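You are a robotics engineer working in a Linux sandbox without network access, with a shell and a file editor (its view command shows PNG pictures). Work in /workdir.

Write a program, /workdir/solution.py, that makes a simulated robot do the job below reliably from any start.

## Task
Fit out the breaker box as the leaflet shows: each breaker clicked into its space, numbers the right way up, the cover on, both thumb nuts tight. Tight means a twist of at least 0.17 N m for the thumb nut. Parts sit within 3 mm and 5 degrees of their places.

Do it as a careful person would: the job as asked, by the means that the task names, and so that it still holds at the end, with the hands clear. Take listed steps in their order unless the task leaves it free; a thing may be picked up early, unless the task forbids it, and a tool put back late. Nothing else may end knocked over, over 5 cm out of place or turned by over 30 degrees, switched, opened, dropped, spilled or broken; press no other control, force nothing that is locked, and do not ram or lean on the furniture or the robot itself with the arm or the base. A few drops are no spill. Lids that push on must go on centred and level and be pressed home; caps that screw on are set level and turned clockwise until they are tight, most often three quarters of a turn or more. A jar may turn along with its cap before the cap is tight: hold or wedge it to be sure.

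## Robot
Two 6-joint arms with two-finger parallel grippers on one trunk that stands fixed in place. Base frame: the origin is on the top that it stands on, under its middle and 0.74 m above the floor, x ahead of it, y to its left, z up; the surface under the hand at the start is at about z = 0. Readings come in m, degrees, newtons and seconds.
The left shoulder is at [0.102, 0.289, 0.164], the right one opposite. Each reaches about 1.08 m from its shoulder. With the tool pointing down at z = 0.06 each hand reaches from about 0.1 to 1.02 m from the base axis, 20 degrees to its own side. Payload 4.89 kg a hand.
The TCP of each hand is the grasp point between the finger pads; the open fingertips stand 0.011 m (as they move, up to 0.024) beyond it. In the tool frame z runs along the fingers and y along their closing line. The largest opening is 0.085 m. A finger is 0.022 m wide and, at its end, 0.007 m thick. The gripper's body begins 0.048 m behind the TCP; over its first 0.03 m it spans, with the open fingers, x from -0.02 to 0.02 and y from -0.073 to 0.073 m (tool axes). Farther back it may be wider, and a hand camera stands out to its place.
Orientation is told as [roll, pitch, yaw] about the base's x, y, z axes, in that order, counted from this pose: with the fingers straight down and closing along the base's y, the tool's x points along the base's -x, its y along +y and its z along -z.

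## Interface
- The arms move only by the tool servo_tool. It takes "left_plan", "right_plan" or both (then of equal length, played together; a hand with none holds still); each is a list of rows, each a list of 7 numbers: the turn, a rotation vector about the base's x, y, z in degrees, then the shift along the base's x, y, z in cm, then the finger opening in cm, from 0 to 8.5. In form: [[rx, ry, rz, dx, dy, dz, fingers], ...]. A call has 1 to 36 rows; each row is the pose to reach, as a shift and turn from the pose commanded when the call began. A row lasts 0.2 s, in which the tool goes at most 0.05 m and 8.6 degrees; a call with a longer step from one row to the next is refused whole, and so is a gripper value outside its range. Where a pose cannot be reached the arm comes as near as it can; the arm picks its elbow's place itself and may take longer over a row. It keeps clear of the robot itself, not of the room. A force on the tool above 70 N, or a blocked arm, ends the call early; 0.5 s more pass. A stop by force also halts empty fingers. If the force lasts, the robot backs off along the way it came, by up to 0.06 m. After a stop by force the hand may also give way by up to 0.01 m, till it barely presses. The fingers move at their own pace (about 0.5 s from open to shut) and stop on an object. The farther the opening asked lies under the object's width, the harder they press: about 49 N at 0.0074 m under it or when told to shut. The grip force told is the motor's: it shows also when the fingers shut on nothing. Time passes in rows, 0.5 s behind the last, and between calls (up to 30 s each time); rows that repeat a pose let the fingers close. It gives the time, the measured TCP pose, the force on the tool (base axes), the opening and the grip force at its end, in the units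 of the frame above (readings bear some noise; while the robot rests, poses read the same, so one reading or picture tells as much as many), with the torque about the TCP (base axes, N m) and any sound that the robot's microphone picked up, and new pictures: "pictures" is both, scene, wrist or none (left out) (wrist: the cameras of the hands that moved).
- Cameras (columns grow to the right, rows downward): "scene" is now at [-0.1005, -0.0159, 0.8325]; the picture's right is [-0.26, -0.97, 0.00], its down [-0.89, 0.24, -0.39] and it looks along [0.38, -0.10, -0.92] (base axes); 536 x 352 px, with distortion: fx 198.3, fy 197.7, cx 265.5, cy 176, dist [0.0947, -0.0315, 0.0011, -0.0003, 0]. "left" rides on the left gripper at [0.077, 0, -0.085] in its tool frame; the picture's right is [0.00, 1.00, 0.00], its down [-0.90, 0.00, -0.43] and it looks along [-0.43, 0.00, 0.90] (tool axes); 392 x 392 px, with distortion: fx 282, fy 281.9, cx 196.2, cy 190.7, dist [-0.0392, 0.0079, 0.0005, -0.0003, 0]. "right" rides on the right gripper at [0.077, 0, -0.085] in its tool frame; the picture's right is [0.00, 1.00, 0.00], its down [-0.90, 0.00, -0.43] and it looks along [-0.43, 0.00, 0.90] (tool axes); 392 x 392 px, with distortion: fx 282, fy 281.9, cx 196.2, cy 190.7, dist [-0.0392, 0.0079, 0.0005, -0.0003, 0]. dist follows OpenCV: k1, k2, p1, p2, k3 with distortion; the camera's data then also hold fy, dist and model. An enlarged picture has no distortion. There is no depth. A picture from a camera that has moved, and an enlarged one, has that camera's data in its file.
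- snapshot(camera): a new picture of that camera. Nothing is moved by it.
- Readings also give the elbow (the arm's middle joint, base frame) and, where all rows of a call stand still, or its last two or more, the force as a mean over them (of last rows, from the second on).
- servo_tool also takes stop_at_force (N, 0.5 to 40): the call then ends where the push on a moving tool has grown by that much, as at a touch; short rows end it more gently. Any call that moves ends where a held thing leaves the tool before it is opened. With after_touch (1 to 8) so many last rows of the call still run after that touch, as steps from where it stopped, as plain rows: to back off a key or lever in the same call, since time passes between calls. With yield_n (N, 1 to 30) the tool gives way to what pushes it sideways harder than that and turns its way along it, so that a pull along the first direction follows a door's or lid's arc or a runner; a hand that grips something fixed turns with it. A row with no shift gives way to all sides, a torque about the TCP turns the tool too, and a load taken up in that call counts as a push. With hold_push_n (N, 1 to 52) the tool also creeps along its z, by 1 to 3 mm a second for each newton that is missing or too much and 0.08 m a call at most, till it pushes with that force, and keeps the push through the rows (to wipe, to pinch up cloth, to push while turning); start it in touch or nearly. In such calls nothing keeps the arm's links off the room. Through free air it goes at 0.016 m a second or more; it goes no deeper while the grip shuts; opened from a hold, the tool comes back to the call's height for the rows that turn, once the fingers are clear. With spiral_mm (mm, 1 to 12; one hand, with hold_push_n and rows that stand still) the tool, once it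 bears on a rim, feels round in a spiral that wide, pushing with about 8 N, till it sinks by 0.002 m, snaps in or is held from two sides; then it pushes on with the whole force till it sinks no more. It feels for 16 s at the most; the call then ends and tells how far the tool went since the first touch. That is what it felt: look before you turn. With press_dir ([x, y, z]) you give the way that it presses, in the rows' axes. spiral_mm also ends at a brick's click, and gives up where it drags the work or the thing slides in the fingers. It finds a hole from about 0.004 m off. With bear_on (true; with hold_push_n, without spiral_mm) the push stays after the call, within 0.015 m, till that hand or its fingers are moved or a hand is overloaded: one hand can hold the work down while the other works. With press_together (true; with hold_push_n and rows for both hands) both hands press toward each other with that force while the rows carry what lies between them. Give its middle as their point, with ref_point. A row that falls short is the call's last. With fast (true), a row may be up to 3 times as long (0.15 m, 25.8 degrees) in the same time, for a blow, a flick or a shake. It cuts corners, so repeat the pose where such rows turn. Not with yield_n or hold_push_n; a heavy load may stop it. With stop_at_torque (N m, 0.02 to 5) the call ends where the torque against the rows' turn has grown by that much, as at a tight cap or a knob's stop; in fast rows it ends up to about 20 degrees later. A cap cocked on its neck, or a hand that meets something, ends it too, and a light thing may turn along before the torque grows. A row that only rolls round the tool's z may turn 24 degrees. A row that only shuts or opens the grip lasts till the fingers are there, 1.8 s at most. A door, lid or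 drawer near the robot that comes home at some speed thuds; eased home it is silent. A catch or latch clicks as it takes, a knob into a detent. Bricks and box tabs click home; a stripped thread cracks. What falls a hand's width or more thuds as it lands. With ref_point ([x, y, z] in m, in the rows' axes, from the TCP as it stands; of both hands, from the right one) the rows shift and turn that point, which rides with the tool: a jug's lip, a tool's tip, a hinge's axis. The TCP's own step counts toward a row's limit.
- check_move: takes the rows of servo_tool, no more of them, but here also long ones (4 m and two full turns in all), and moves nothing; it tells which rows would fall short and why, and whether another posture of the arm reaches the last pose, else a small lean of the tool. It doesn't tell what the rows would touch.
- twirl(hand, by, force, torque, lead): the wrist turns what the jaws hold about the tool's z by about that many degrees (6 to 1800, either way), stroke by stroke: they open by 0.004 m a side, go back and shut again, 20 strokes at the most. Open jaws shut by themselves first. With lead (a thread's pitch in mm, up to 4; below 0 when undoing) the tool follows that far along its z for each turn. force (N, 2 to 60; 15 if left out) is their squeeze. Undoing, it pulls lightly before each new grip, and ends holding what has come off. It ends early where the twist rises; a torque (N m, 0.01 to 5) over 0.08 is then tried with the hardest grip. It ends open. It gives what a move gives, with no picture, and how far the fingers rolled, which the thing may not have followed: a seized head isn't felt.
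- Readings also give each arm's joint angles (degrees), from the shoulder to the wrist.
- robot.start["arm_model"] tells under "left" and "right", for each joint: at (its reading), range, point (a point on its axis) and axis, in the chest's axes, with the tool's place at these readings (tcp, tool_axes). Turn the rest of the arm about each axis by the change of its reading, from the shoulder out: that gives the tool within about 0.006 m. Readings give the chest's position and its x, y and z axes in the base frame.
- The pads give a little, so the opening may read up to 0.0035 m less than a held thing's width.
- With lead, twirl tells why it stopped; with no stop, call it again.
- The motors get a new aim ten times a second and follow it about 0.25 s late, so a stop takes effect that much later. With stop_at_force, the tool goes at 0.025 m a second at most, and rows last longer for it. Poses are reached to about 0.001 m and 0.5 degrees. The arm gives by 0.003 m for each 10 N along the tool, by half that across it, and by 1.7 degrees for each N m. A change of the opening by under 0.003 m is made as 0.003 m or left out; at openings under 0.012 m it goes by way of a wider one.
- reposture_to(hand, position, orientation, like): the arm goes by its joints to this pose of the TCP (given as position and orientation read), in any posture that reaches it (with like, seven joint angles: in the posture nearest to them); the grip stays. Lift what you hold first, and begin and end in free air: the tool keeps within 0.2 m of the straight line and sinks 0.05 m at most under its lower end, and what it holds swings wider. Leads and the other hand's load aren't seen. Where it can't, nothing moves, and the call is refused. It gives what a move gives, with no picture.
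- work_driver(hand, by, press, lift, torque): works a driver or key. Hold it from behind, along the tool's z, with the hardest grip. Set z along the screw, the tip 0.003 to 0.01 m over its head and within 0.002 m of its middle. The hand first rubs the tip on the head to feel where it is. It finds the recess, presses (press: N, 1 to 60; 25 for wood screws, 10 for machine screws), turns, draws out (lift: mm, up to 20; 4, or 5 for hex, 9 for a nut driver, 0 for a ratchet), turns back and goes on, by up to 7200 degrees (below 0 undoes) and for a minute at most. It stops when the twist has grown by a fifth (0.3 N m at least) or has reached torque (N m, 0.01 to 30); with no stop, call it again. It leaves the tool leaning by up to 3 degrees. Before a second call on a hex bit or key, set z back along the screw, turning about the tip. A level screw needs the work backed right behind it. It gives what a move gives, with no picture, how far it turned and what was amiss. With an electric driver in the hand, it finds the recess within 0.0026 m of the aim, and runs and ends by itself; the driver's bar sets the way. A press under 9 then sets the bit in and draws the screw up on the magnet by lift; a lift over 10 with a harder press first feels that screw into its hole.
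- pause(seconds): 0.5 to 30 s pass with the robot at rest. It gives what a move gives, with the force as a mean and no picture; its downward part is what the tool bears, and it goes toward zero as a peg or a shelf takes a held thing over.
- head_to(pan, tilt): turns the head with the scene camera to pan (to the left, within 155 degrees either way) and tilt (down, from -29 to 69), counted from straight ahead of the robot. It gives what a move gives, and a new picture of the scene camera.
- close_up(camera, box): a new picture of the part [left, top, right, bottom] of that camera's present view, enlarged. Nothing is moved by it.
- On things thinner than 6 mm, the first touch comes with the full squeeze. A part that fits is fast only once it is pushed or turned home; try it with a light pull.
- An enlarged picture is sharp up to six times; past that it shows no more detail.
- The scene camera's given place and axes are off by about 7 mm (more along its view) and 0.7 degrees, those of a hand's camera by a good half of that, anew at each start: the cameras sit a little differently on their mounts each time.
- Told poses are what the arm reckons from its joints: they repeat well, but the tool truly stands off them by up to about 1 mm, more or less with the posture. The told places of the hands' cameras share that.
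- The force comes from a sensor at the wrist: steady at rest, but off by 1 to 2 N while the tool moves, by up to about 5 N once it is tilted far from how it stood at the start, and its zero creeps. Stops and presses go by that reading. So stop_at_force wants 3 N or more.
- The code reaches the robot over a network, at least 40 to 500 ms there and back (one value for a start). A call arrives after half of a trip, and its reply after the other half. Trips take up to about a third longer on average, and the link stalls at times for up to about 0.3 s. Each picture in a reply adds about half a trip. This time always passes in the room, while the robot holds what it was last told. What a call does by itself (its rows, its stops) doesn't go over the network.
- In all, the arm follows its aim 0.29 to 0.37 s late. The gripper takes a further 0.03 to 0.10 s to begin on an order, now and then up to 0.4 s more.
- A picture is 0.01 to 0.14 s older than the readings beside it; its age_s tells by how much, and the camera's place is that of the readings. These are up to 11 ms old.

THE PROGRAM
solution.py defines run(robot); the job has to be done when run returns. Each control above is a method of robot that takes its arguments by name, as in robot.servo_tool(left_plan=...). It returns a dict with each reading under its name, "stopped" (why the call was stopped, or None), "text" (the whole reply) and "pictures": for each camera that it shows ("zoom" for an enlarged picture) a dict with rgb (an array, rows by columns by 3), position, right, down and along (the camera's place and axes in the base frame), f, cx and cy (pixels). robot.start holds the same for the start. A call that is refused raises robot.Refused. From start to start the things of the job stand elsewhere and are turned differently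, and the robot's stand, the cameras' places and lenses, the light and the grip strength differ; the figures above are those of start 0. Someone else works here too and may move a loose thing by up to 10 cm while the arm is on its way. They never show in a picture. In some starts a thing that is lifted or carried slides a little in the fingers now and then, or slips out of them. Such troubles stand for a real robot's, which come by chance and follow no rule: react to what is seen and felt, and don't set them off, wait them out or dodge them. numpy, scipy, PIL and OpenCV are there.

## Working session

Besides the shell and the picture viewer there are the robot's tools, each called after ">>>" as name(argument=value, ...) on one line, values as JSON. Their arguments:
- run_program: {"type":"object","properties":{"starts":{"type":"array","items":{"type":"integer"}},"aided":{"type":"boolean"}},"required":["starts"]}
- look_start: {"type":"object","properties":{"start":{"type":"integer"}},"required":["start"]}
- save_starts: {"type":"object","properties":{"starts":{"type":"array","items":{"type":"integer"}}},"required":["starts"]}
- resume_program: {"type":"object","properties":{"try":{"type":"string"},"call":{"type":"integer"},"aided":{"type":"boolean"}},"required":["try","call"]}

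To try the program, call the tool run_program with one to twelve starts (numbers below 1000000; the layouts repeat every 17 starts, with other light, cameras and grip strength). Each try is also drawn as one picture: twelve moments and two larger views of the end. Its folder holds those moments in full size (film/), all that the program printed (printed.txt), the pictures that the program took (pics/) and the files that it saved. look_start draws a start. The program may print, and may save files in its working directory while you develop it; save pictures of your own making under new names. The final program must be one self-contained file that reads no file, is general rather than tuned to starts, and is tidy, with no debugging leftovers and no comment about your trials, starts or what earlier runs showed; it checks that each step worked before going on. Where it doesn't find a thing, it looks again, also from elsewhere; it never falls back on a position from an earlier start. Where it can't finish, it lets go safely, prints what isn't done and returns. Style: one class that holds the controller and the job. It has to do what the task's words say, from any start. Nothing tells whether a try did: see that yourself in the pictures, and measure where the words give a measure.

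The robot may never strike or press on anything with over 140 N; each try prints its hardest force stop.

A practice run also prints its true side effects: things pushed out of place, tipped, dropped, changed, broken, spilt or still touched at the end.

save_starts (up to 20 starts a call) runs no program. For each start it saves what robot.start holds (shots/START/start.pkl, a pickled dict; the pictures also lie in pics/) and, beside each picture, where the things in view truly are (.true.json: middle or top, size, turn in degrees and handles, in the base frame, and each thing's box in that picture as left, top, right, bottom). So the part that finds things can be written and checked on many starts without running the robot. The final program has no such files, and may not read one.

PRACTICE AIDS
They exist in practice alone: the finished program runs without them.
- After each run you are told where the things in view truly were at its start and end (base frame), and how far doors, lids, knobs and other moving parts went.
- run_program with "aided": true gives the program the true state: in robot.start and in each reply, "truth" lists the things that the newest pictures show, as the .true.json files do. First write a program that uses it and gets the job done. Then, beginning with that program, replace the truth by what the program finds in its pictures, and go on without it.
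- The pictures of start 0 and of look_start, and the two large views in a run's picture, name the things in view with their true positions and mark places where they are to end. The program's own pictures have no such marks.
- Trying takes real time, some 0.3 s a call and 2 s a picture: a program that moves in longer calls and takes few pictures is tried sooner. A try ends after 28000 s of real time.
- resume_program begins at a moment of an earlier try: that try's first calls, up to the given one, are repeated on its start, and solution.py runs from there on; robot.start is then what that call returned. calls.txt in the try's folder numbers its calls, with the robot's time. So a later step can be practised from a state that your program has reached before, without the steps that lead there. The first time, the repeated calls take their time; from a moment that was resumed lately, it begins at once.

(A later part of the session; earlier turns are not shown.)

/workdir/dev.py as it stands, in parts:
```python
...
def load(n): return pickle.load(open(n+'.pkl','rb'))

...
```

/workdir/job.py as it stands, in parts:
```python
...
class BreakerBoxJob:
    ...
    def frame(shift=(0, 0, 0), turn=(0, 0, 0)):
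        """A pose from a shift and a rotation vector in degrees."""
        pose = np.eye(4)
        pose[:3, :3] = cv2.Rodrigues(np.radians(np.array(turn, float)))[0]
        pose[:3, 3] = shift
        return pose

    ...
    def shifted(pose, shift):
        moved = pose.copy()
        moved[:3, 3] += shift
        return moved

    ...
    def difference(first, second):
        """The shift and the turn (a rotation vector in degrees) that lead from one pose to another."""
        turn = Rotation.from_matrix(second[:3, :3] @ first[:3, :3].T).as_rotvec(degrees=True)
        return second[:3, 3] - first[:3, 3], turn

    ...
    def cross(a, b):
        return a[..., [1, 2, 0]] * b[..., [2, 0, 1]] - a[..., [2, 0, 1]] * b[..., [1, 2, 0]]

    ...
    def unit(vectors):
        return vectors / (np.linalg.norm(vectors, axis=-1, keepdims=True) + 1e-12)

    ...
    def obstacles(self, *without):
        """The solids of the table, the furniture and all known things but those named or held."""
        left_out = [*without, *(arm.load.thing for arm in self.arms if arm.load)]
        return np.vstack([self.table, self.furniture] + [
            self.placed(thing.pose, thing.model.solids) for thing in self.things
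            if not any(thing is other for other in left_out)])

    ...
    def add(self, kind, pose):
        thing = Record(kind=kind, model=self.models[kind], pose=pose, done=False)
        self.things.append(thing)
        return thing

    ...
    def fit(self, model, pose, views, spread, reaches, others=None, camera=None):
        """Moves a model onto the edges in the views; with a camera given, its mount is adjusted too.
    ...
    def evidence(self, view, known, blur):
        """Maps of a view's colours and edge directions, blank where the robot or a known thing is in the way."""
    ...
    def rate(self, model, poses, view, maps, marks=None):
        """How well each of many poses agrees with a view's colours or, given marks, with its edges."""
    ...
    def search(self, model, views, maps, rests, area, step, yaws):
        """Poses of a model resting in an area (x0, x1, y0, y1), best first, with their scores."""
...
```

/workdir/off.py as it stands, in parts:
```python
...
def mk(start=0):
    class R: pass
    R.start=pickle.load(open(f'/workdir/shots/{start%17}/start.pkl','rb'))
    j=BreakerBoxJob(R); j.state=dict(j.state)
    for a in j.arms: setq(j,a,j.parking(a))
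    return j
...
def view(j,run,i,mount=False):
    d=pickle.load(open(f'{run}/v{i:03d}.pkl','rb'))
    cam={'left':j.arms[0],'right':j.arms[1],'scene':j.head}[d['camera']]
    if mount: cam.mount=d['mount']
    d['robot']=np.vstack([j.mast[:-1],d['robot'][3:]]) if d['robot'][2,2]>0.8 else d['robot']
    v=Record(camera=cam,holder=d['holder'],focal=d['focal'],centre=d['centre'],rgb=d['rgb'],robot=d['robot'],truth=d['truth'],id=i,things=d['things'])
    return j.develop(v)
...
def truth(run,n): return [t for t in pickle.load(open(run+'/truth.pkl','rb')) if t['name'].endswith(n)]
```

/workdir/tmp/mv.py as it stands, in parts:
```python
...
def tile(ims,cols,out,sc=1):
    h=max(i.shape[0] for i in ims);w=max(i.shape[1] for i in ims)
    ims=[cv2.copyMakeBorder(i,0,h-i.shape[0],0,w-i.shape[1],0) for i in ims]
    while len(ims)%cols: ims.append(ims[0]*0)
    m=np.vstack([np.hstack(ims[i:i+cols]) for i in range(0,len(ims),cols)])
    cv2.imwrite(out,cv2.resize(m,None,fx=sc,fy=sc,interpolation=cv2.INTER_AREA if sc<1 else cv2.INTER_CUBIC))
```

```bash
cd /workdir && cat tmp/mv.py; python - <<'E'
import sys; sys.path.insert(0,'/workdir')
from off import *
ims=[]
for s in (0,1,2,3,5,6):
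    run=f'runs/010_start{s}'
    j=mk(s)
    for i in (2,20,21):
        v=view(j,run,i); print(s,i,v.rgb.shape,round(v.focal))
        ims.append(cv2.resize(v.rgb[:,:,::-1],(int(v.rgb.shape[1]*392/v.rgb.shape[0]),392)))
rows=[np.hstack(ims[i:i+3]) for i in range(0,len(ims),3)]
cv2.imwrite('tmp/m.png',np.vstack(rows[:4]))
print(truth('runs/010_start0',''))
E
```

```text
import sys,pickle,cv2,numpy as np
def tile(ims,cols,out,sc=1):
    h=max(i.shape[0] for i in ims);w=max(i.shape[1] for i in ims)
    ims=[cv2.copyMakeBorder(i,0,h-i.shape[0],0,w-i.shape[1],0) for i in ims]
    while len(ims)%cols: ims.append(ims[0]*0)
    m=np.vstack([np.hstack(ims[i:i+cols]) for i in range(0,len(ims),cols)])
    cv2.imwrite(out,cv2.resize(m,None,fx=sc,fy=sc,interpolation=cv2.INTER_AREA if sc<1 else cv2.INTER_CUBIC))
0 2 (351, 536, 3) 742
0 20 (392, 392, 3) 273
0 21 (392, 392, 3) 273
1 2 (351, 536, 3) 748
1 20 (392, 392, 3) 273
1 21 (392, 392, 3) 273
2 2 (351, 536, 3) 740
2 20 (392, 392, 3) 273
2 21 (392, 392, 3) 273
3 2 (351, 536, 3) 750
3 20 (392, 392, 3) 273
3 21 (392, 392, 3) 273
5 2 (351, 536, 3) 747
5 20 (392, 392, 3) 273
5 21 (392, 392, 3) 273
6 2 (351, 536, 3) 741
6 20 (392, 392, 3) 273
6 21 (392, 392, 3) 273
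[{'name': 'breaker box', 'centre': [0.256, -0.09, 0.034], 'size': [0.25, 0.17, 0.067], 'yaw': -87.0, 'tilt': 0, 'foot_top_z': [0.0, 0.067]}, {'name': 'slotted steel cover', 'centre': [0.298, -0.455, 0.036], 'size': [0.25, 0.17, 0.026], 'yaw': -95.0, 'tilt': 0, 'foot_top_z': [0.023, 0.049]}, {'name': 'ground-fault breaker', 'centre': [0.156, 0.144, 0.044], 'size': [0.025, 0.076, 0.069], 'yaw': -93.0, 'tilt': 0, 'foot_top_z': [0.009, 0.078]}, {'name': 'single breaker', 'centre': [0.343, 0.349, 0.017], 'size': [0.025, 0.076, 0.069], 'yaw': 55.0, 'tilt': 96, 'foot_top_z': [-0.002, 0.036]}, {'name': 'double breaker', 'centre': [0.156, 0.287, 0.034], 'size': [0.05, 0.076, 0.069], 'yaw': 166.0, 'tilt': 90, 'foot_top_z': [0.009, 0.059]}, {'name': 'ground-fault breaker', 'centre': [0.285, 0.269, 0.021], 'size': [0.025, 0.076, 0.069], 'yaw': 39.0, 'tilt': 90, 'foot_top_z': [0.009, 0.034]}, {'name': 'single breaker', 'centre': [0.341, 0.132, 0.018], 'size': [0.025, 0.076, 0.069], 'yaw': -3.0, 'tilt': 93, 'foot_top_z': [-0.001, 0.037]}, {'name': 'single breaker', 'centre': [0.132, 0.212, 0.021], 'size': [0.025, 0.076, 0.069], 'yaw': 140.0, 'tilt': 90, 'foot_top_z': [0.009, 0.034]}, {'name': 'ground-fault breaker', 'centre': [0.269, 0.189, 0.044], 'size': [0.025, 0.076, 0.069], 'yaw': -93.0, 'tilt': 0, 'foot_top_z': [0.009, 0.078]}, {'name': 'thumb nut', 'centre': [0.122, -0.283, 0.008], 'size': [0.025, 0.025, 0.016], 'yaw': 161.0, 'tilt': 0, 'foot_top_z': [0.0, 0.016]}, {'name': 'thumb nut', 'centre': [0.013, -0.298, 0.008], 'size': [0.025, 0.025, 0.016], 'yaw': 171.0, 'tilt': 0, 'foot_top_z': [0.0, 0.016]}]
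```

View /workdir/tmp/m.png

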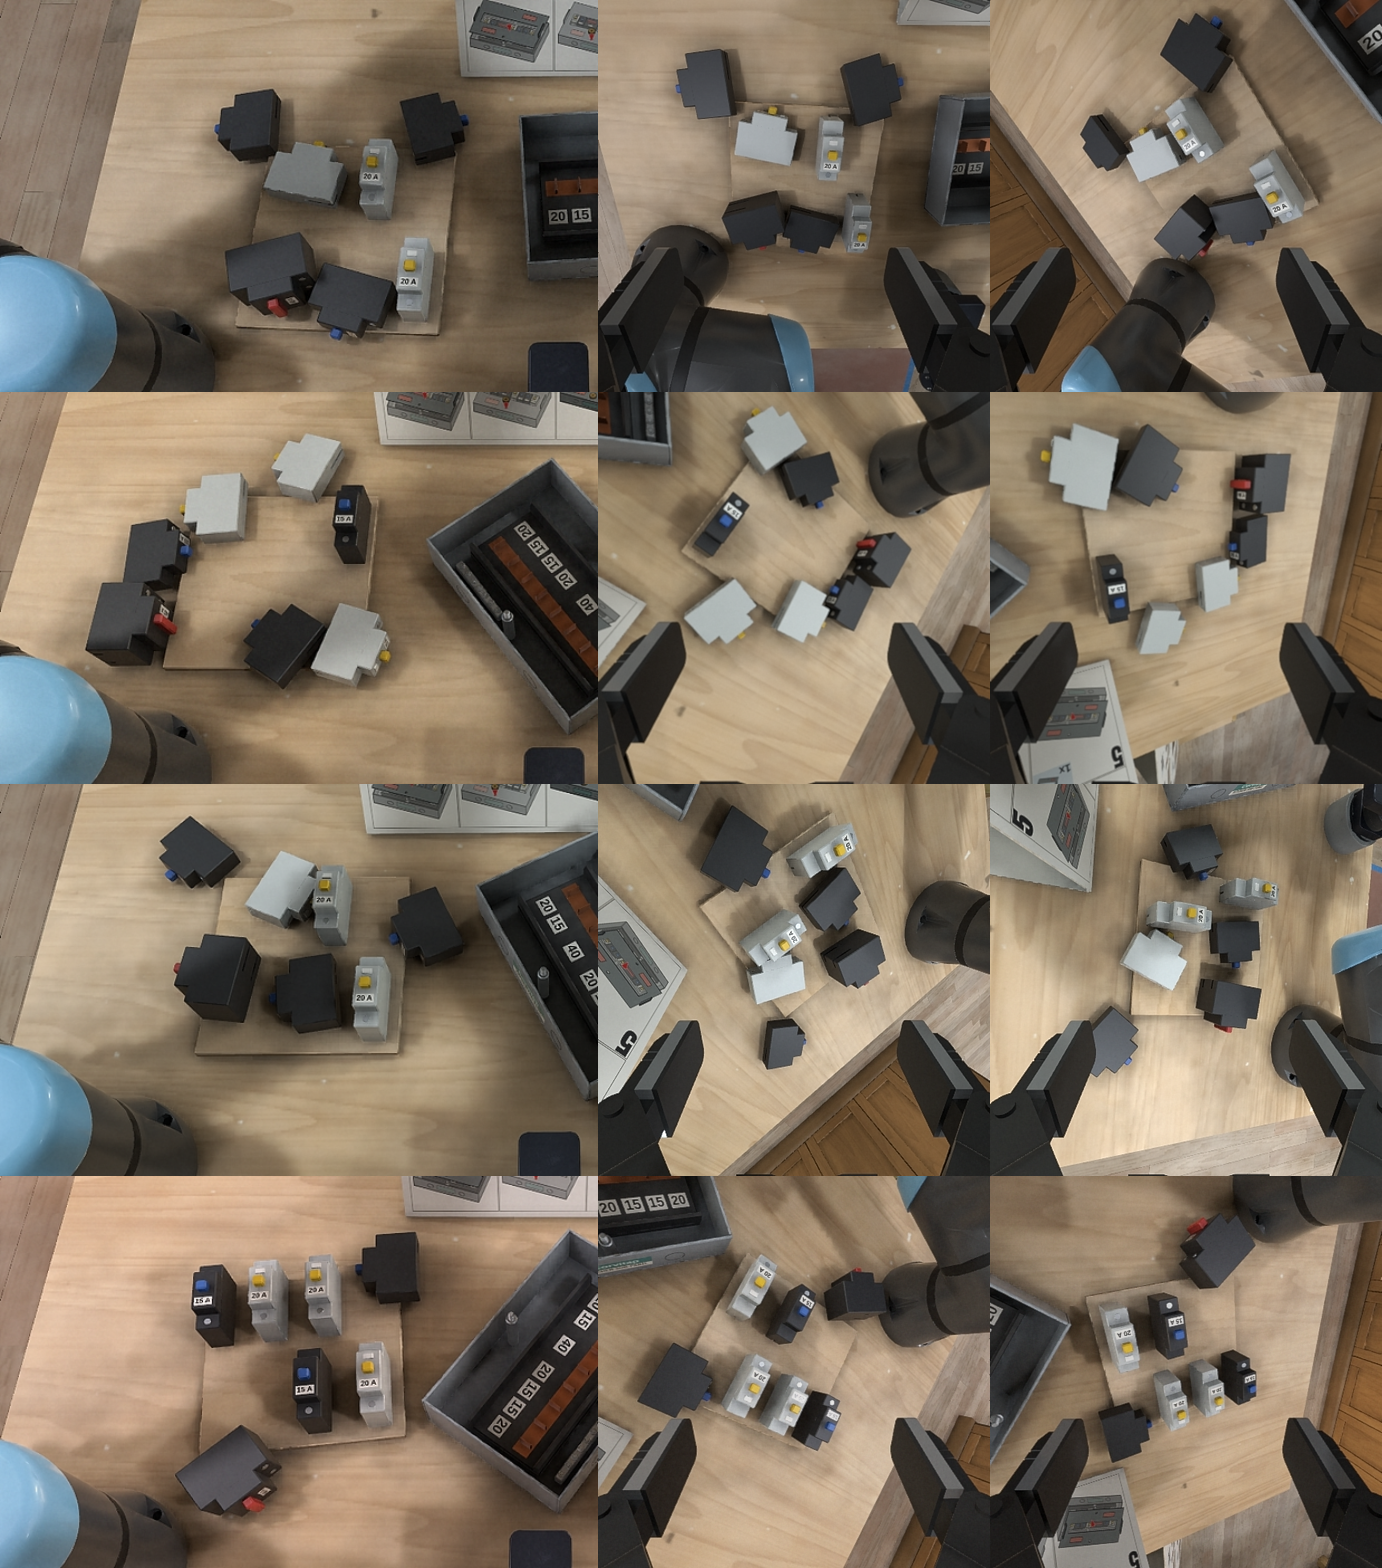

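```bash
cd /workdir && cat > tmp/mkcal.py <<'E'
# offline: cache calibrations per data run
import sys; sys.path.insert(0,'/workdir')
from off import *
out={}
for run in sorted(glob.glob('runs/010_start*'),key=lambda r:int(r.split('start')[1])):
    s=int(run.split('start')[1])
    if s==11: continue
    j=mk(s); V=[view(j,run,i) for i in (1,2,3)]; m=j.models['box']
    P,S=j.search(m,V[:1],[j.evidence(V[0],j.table,0.007)],[np.eye(4)],(0.1,0.5,-0.3,0.25),0.007,range(0,360,5))
    p,sup,n=j.fit(m,P[0],V[:1],(10,10,3,0.3,0.3,5),(8,5,3,2))
    B=[]
    for a,ids in ((j.arms[1],range(10,15)),(j.arms[0],range(15,20))):
        W=[view(j,run,i) for i in ids]
        P,S=j.search(m,W,[j.evidence(w,j.table,0.008) for w in W],[j.shifted(p,-p[:3,3])],p[[0,0,1,1],3]+[-.025,.025,-.025,.025],0.003,range(-4,5,2)); q=P[0]
        q,sup,n=j.fit(m,q,W,(15,15,3,0.3,0.3,3),(11,9,7,5,4,3,2,1.5,1.5),camera=a); B.append(q)
    # scene camera
    d=j.difference(p,q)[0]
    eye=j.eye(V[0]); r=np.cross(j.unit(p[:3,3]-eye[:3,3]),j.unit(q[:3,3]-eye[:3,3]))@eye[:3,:3]
    j.head.mount=j.head.mount@j.frame(turn=np.degrees(r))
    q2,sup,n=j.fit(m,q,V[:1],(.01,)*6,(6,5,4,3,2,2),camera=j.head)
    d=j.difference(np.eye(4),j.head.mount)
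    print(s,'scene sup %.2f'%sup,d[0]*1000,d[1])
    out[s]=dict(box=q,mounts=[j.arms[0].mount,j.arms[1].mount,j.head.mount],wood=[j.arms[0].wood,j.arms[1].wood,j.head.wood])
pickle.dump(out,open('tmp/cal.pkl','wb'))
E
python tmp/mkcal.py
cat >> off.py <<'E'
def calmk(s):
    c=pickle.load(open('/workdir/tmp/cal.pkl','rb'))[s]; j=mk(s)
    for cam,m,w in zip([*j.arms,j.head],c['mounts'],c['wood']): cam.mount=m; cam.wood=w
    j.box=j.add('box',c['box']); return j,f'/workdir/runs/010_start{s}'
DATA=[0,1,2,3,5,6,7,9,10,12,13]
E
```

```text
0 scene sup 0.91 [ -4.31    1.446 -12.026] [ 0.228 -0.056  0.332]
1 scene sup 0.92 [  2.072   2.344 -12.272] [ 0.965 -0.206 -0.239]
2 scene sup 0.94 [ 2.656 -1.931 10.834] [0.015 0.059 0.763]
3 scene sup 0.88 [ 3.616 -2.699  7.336] [ 0.209  0.624 -0.019]
5 scene sup 0.91 [4.71  0.939 1.19 ] [-0.288  0.572  0.044]
6 scene sup 0.92 [-2.939  0.51  -6.995] [ 0.089 -0.398  0.347]
7 scene sup 0.88 [ 3.237 -2.945  0.398] [ 0.238  0.136 -0.209]
9 scene sup 0.92 [-0.463 -1.21   6.933] [ 0.455  0.147 -0.522]
10 scene sup 0.89 [ 3.517  4.662 -9.856] [-0.055 -0.248 -1.127]
12 scene sup 0.93 [-0.983 -1.364  3.294] [-0.369 -0.465  0.327]
13 scene sup 0.92 [ 1.509  0.691 -4.528] [ 0.336 -0.28   0.489]
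```

```bash
cd /workdir && cat > tmp/e_brk.py <<'E'
import sys; sys.path.insert(0,'/workdir')
from off import *
def rests(j,kind):
    half=j.models[kind].solids[0,12]; mid=j.frame((0,0,-0.028))
    return [j.frame((0,0,0.006)), j.frame((0,0,0.0045+half),(0,90,0))@mid, j.frame((0,0,0.0045+0.038),(90,0,0))@mid]
def distinct(j,P,S,n,d=0.012,a=20):
    out=[]; alive=np.ones(len(P),bool)
    while alive.any() and len(out)<n:
        i=alive.argmax(); out.append(i)
        c=P@[0,0,.028,1]
        alive&=~((np.linalg.norm(c-c[i],axis=1)<d)&(P[:,:3,2]@P[i,:3,2]>np.cos(np.radians(a)))&(abs(P[:,:3,1]@P[i,:3,1])>np.cos(np.radians(a))))
    return P[out],S[out]
ims=[]
for s in map(int,sys.argv[1:]) if len(sys.argv)>1 else DATA:
    j,run=calmk(s); V=[view(j,run,i) for i in (2,20,21,22)]; t=time.time()
    known=j.obstacles(); M=[j.evidence(v,known,0.005) for v in V]
    T=truth(run,' breaker'); C=[]
    for kind in ('double','ground-fault','single'):
        m=j.models[kind]
        P,S=j.search(m,V,M,rests(j,kind),(0.05,0.5,0.03,0.52),0.006,range(0,360,10))
        P,S=distinct(j,P,S,8 if kind=='double' else 20)
        for p,sc in zip(P,S):
            q,sup,n=j.fit(m,p,V,(6,6,6,8,8,8),(6,5,4,3,2,2),known)
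            col=np.mean([j.rate(m,q[None],v,c)[0] for v,c in zip(V,M)])
            c=(q@[0,0,.0345,1])[:3]; e=[np.linalg.norm(c-t_['centre']) for t_ in T]; k=np.argmin(e)
            C.append((kind,q,sc,sup,n,col,k,e[k],T[k]['name']))
    print(s,'t',round(time.time()-t,1))
    for c in sorted(C,key=lambda c:-(c[3]+c[5]))[:16]: print('  %-12s S %.2f sup %.2f n %d col %.2f -> %d err %.1f %s'%(c[0],c[2],c[3],c[4],c[5],c[6],c[7]*1000,c[8]))
E
python tmp/e_brk.py 0 1 2
```

```text
0 t 26.0
  single       S 1.29 sup 0.93 n 527 col 0.88 -> 4 err 0.8 single breaker
  ground-fault S 1.15 sup 0.85 n 716 col 0.91 -> 6 err 1.0 ground-fault breaker
  ground-fault S 1.24 sup 0.90 n 548 col 0.79 -> 3 err 0.5 ground-fault breaker
  single       S 1.18 sup 0.92 n 545 col 0.67 -> 1 err 0.9 single breaker
  double       S 1.07 sup 0.82 n 743 col 0.74 -> 2 err 0.5 double breaker
  ground-fault S 1.01 sup 0.82 n 650 col 0.69 -> 0 err 1.1 ground-fault breaker
  single       S 0.96 sup 0.81 n 500 col 0.68 -> 5 err 0.8 single breaker
  ground-fault S 0.71 sup 0.61 n 700 col 0.79 -> 6 err 2.3 ground-fault breaker
  ground-fault S 0.57 sup 0.68 n 457 col 0.47 -> 6 err 17.5 ground-fault breaker
  ground-fault S 0.56 sup 0.70 n 358 col 0.43 -> 0 err 18.1 ground-fault breaker
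  ground-fault S 0.71 sup 0.41 n 676 col 0.59 -> 6 err 3.2 ground-fault breaker
  single       S 0.72 sup 0.38 n 570 col 0.52 -> 2 err 14.4 double breaker
  ground-fault S 0.59 sup 0.39 n 553 col 0.45 -> 0 err 3.9 ground-fault breaker
  ground-fault S 0.61 sup 0.41 n 596 col 0.41 -> 0 err 4.7 ground-fault breaker
  double       S 0.69 sup 0.29 n 708 col 0.53 -> 2 err 8.3 double breaker
  single       S 0.57 sup 0.33 n 723 col 0.46 -> 2 err 15.0 double breaker
1 t 23.1
  ground-fault S 1.17 sup 0.92 n 550 col 0.84 -> 6 err 1.2 ground-fault breaker
  double       S 1.15 sup 0.75 n 826 col 0.93 -> 2 err 1.5 double breaker
  ground-fault S 1.27 sup 0.90 n 557 col 0.77 -> 3 err 1.3 ground-fault breaker
  single       S 1.33 sup 0.81 n 698 col 0.85 -> 4 err 1.7 single breaker
  single       S 1.17 sup 0.79 n 603 col 0.86 -> 5 err 1.3 single breaker
  ground-fault S 1.14 sup 0.85 n 589 col 0.75 -> 0 err 0.8 ground-fault breaker
  single       S 0.94 sup 0.70 n 782 col 0.86 -> 1 err 1.8 single breaker
  ground-fault S 0.62 sup 0.65 n 552 col 0.76 -> 3 err 2.0 ground-fault breaker
  ground-fault S 0.63 sup 0.57 n 521 col 0.79 -> 6 err 3.2 ground-fault breaker
  single       S 0.63 sup 0.43 n 609 col 0.69 -> 5 err 7.5 single breaker
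  single       S 0.72 sup 0.32 n 763 col 0.72 -> 1 err 9.2 single breaker
  double       S 0.76 sup 0.35 n 887 col 0.67 -> 2 err 8.9 double breaker
  ground-fault S 0.66 sup 0.44 n 252 col 0.50 -> 6 err 123.0 ground-fault breaker
  single       S 0.68 sup 0.43 n 743 col 0.51 -> 2 err 10.0 double breaker
  ground-fault S 0.54 sup 0.41 n 246 col 0.53 -> 6 err 126.7 ground-fault breaker
  double       S 0.62 sup 0.50 n 571 col 0.44 -> 2 err 8.7 double breaker
2 t 25.3
  single       S 1.28 sup 0.80 n 685 col 0.89 -> 4 err 0.4 single breaker
  double       S 1.31 sup 0.82 n 634 col 0.81 -> 2 err 0.3 double breaker
  single       S 1.35 sup 0.82 n 564 col 0.81 -> 5 err 1.1 single breaker
  ground-fault S 1.12 sup 0.74 n 704 col 0.86 -> 6 err 0.6 ground-fault breaker
  ground-fault S 1.20 sup 0.75 n 750 col 0.81 -> 0 err 0.3 ground-fault breaker
  single       S 0.89 sup 0.84 n 448 col 0.62 -> 1 err 0.3 single breaker
  single       S 0.78 sup 0.51 n 576 col 0.84 -> 4 err 3.7 single breaker
  ground-fault S 0.92 sup 0.72 n 681 col 0.60 -> 3 err 0.7 ground-fault breaker
  ground-fault S 0.66 sup 0.69 n 508 col 0.55 -> 0 err 17.6 ground-fault breaker
  ground-fault S 0.67 sup 0.67 n 559 col 0.49 -> 0 err 17.0 ground-fault breaker
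  ground-fault S 0.69 sup 0.46 n 653 col 0.69 -> 6 err 4.4 ground-fault breaker
  ground-fault S 0.74 sup 0.62 n 442 col 0.53 -> 6 err 17.2 ground-fault breaker
  ground-fault S 0.67 sup 0.48 n 544 col 0.53 -> 6 err 10.7 ground-fault breaker
  ground-fault S 0.69 sup 0.46 n 431 col 0.52 -> 6 err 162.0 ground-fault breaker
  single       S 0.65 sup 0.51 n 552 col 0.47 -> 4 err 23.5 single breaker
  single       S 0.84 sup 0.40 n 577 col 0.56 -> 2 err 11.4 double breaker
```

```bash
cd /workdir && python - <<'E'
import sys; sys.path.insert(0,'/workdir')
from off import *
ims=[]
for s in (0,1,2,3,5,6,7,9):
    j,run=calmk(s)
    ims.append(view(j,run,3).rgb[:,:,::-1])
    print(s,[(t['centre'],t['yaw'],t['tilt']) for t in truth(run,'cover')+truth(run,'nut')])
j=mk(4); ims.append(view(j,'runs/009_start4',3).rgb[:,:,::-1])
tile(ims,3,'tmp/m.png',1)
print(np.degrees(j.arms[0].limits), j.arms[0].hand)
E
```

```text
0 [([0.298, -0.455, 0.036], -95.0, 0), ([0.122, -0.283, 0.008], 161.0, 0), ([0.013, -0.298, 0.008], 171.0, 0)]
1 [([0.334, -0.343, 0.036], -85.0, 0), ([0.022, -0.204, 0.008], 52.0, 0), ([0.2, -0.424, 0.017], 146.0, 0)]
2 [([0.342, -0.345, 0.036], -92.0, 0), ([0.15, -0.249, 0.008], 6.0, 0), ([0.198, -0.41, 0.017], 160.0, 0)]
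3 [([0.331, -0.344, 0.036], -101.0, 0), ([0.211, -0.225, 0.017], 149.0, 0), ([0.199, -0.342, 0.017], -32.0, 0)]
5 [([0.335, -0.382, 0.036], -80.0, 0), ([0.197, -0.31, 0.017], -129.0, 0), ([0.09, -0.221, 0.008], -146.0, 0)]
6 [([0.332, -0.356, 0.036], -87.0, 0), ([0.042, -0.299, 0.008], 34.0, 0), ([0.106, -0.271, 0.008], 89.0, 0)]
7 [([0.348, -0.375, 0.036], -90.0, 0), ([0.159, -0.256, 0.008], -131.0, 0), ([0.097, -0.281, 0.008], 133.0, 0)]
9 [([0.325, -0.404, 0.036], -93.0, 0), ([0.186, -0.293, 0.017], -32.0, 0), ([0.076, -0.291, 0.008], -39.0, 0)]
[[-167.  167.]
 [ -92.  109.]
 [  20.  161.]
 [ -63.  270.]
 [  22.  158.]
 [-172.  172.]] 0.24203651000000004
```

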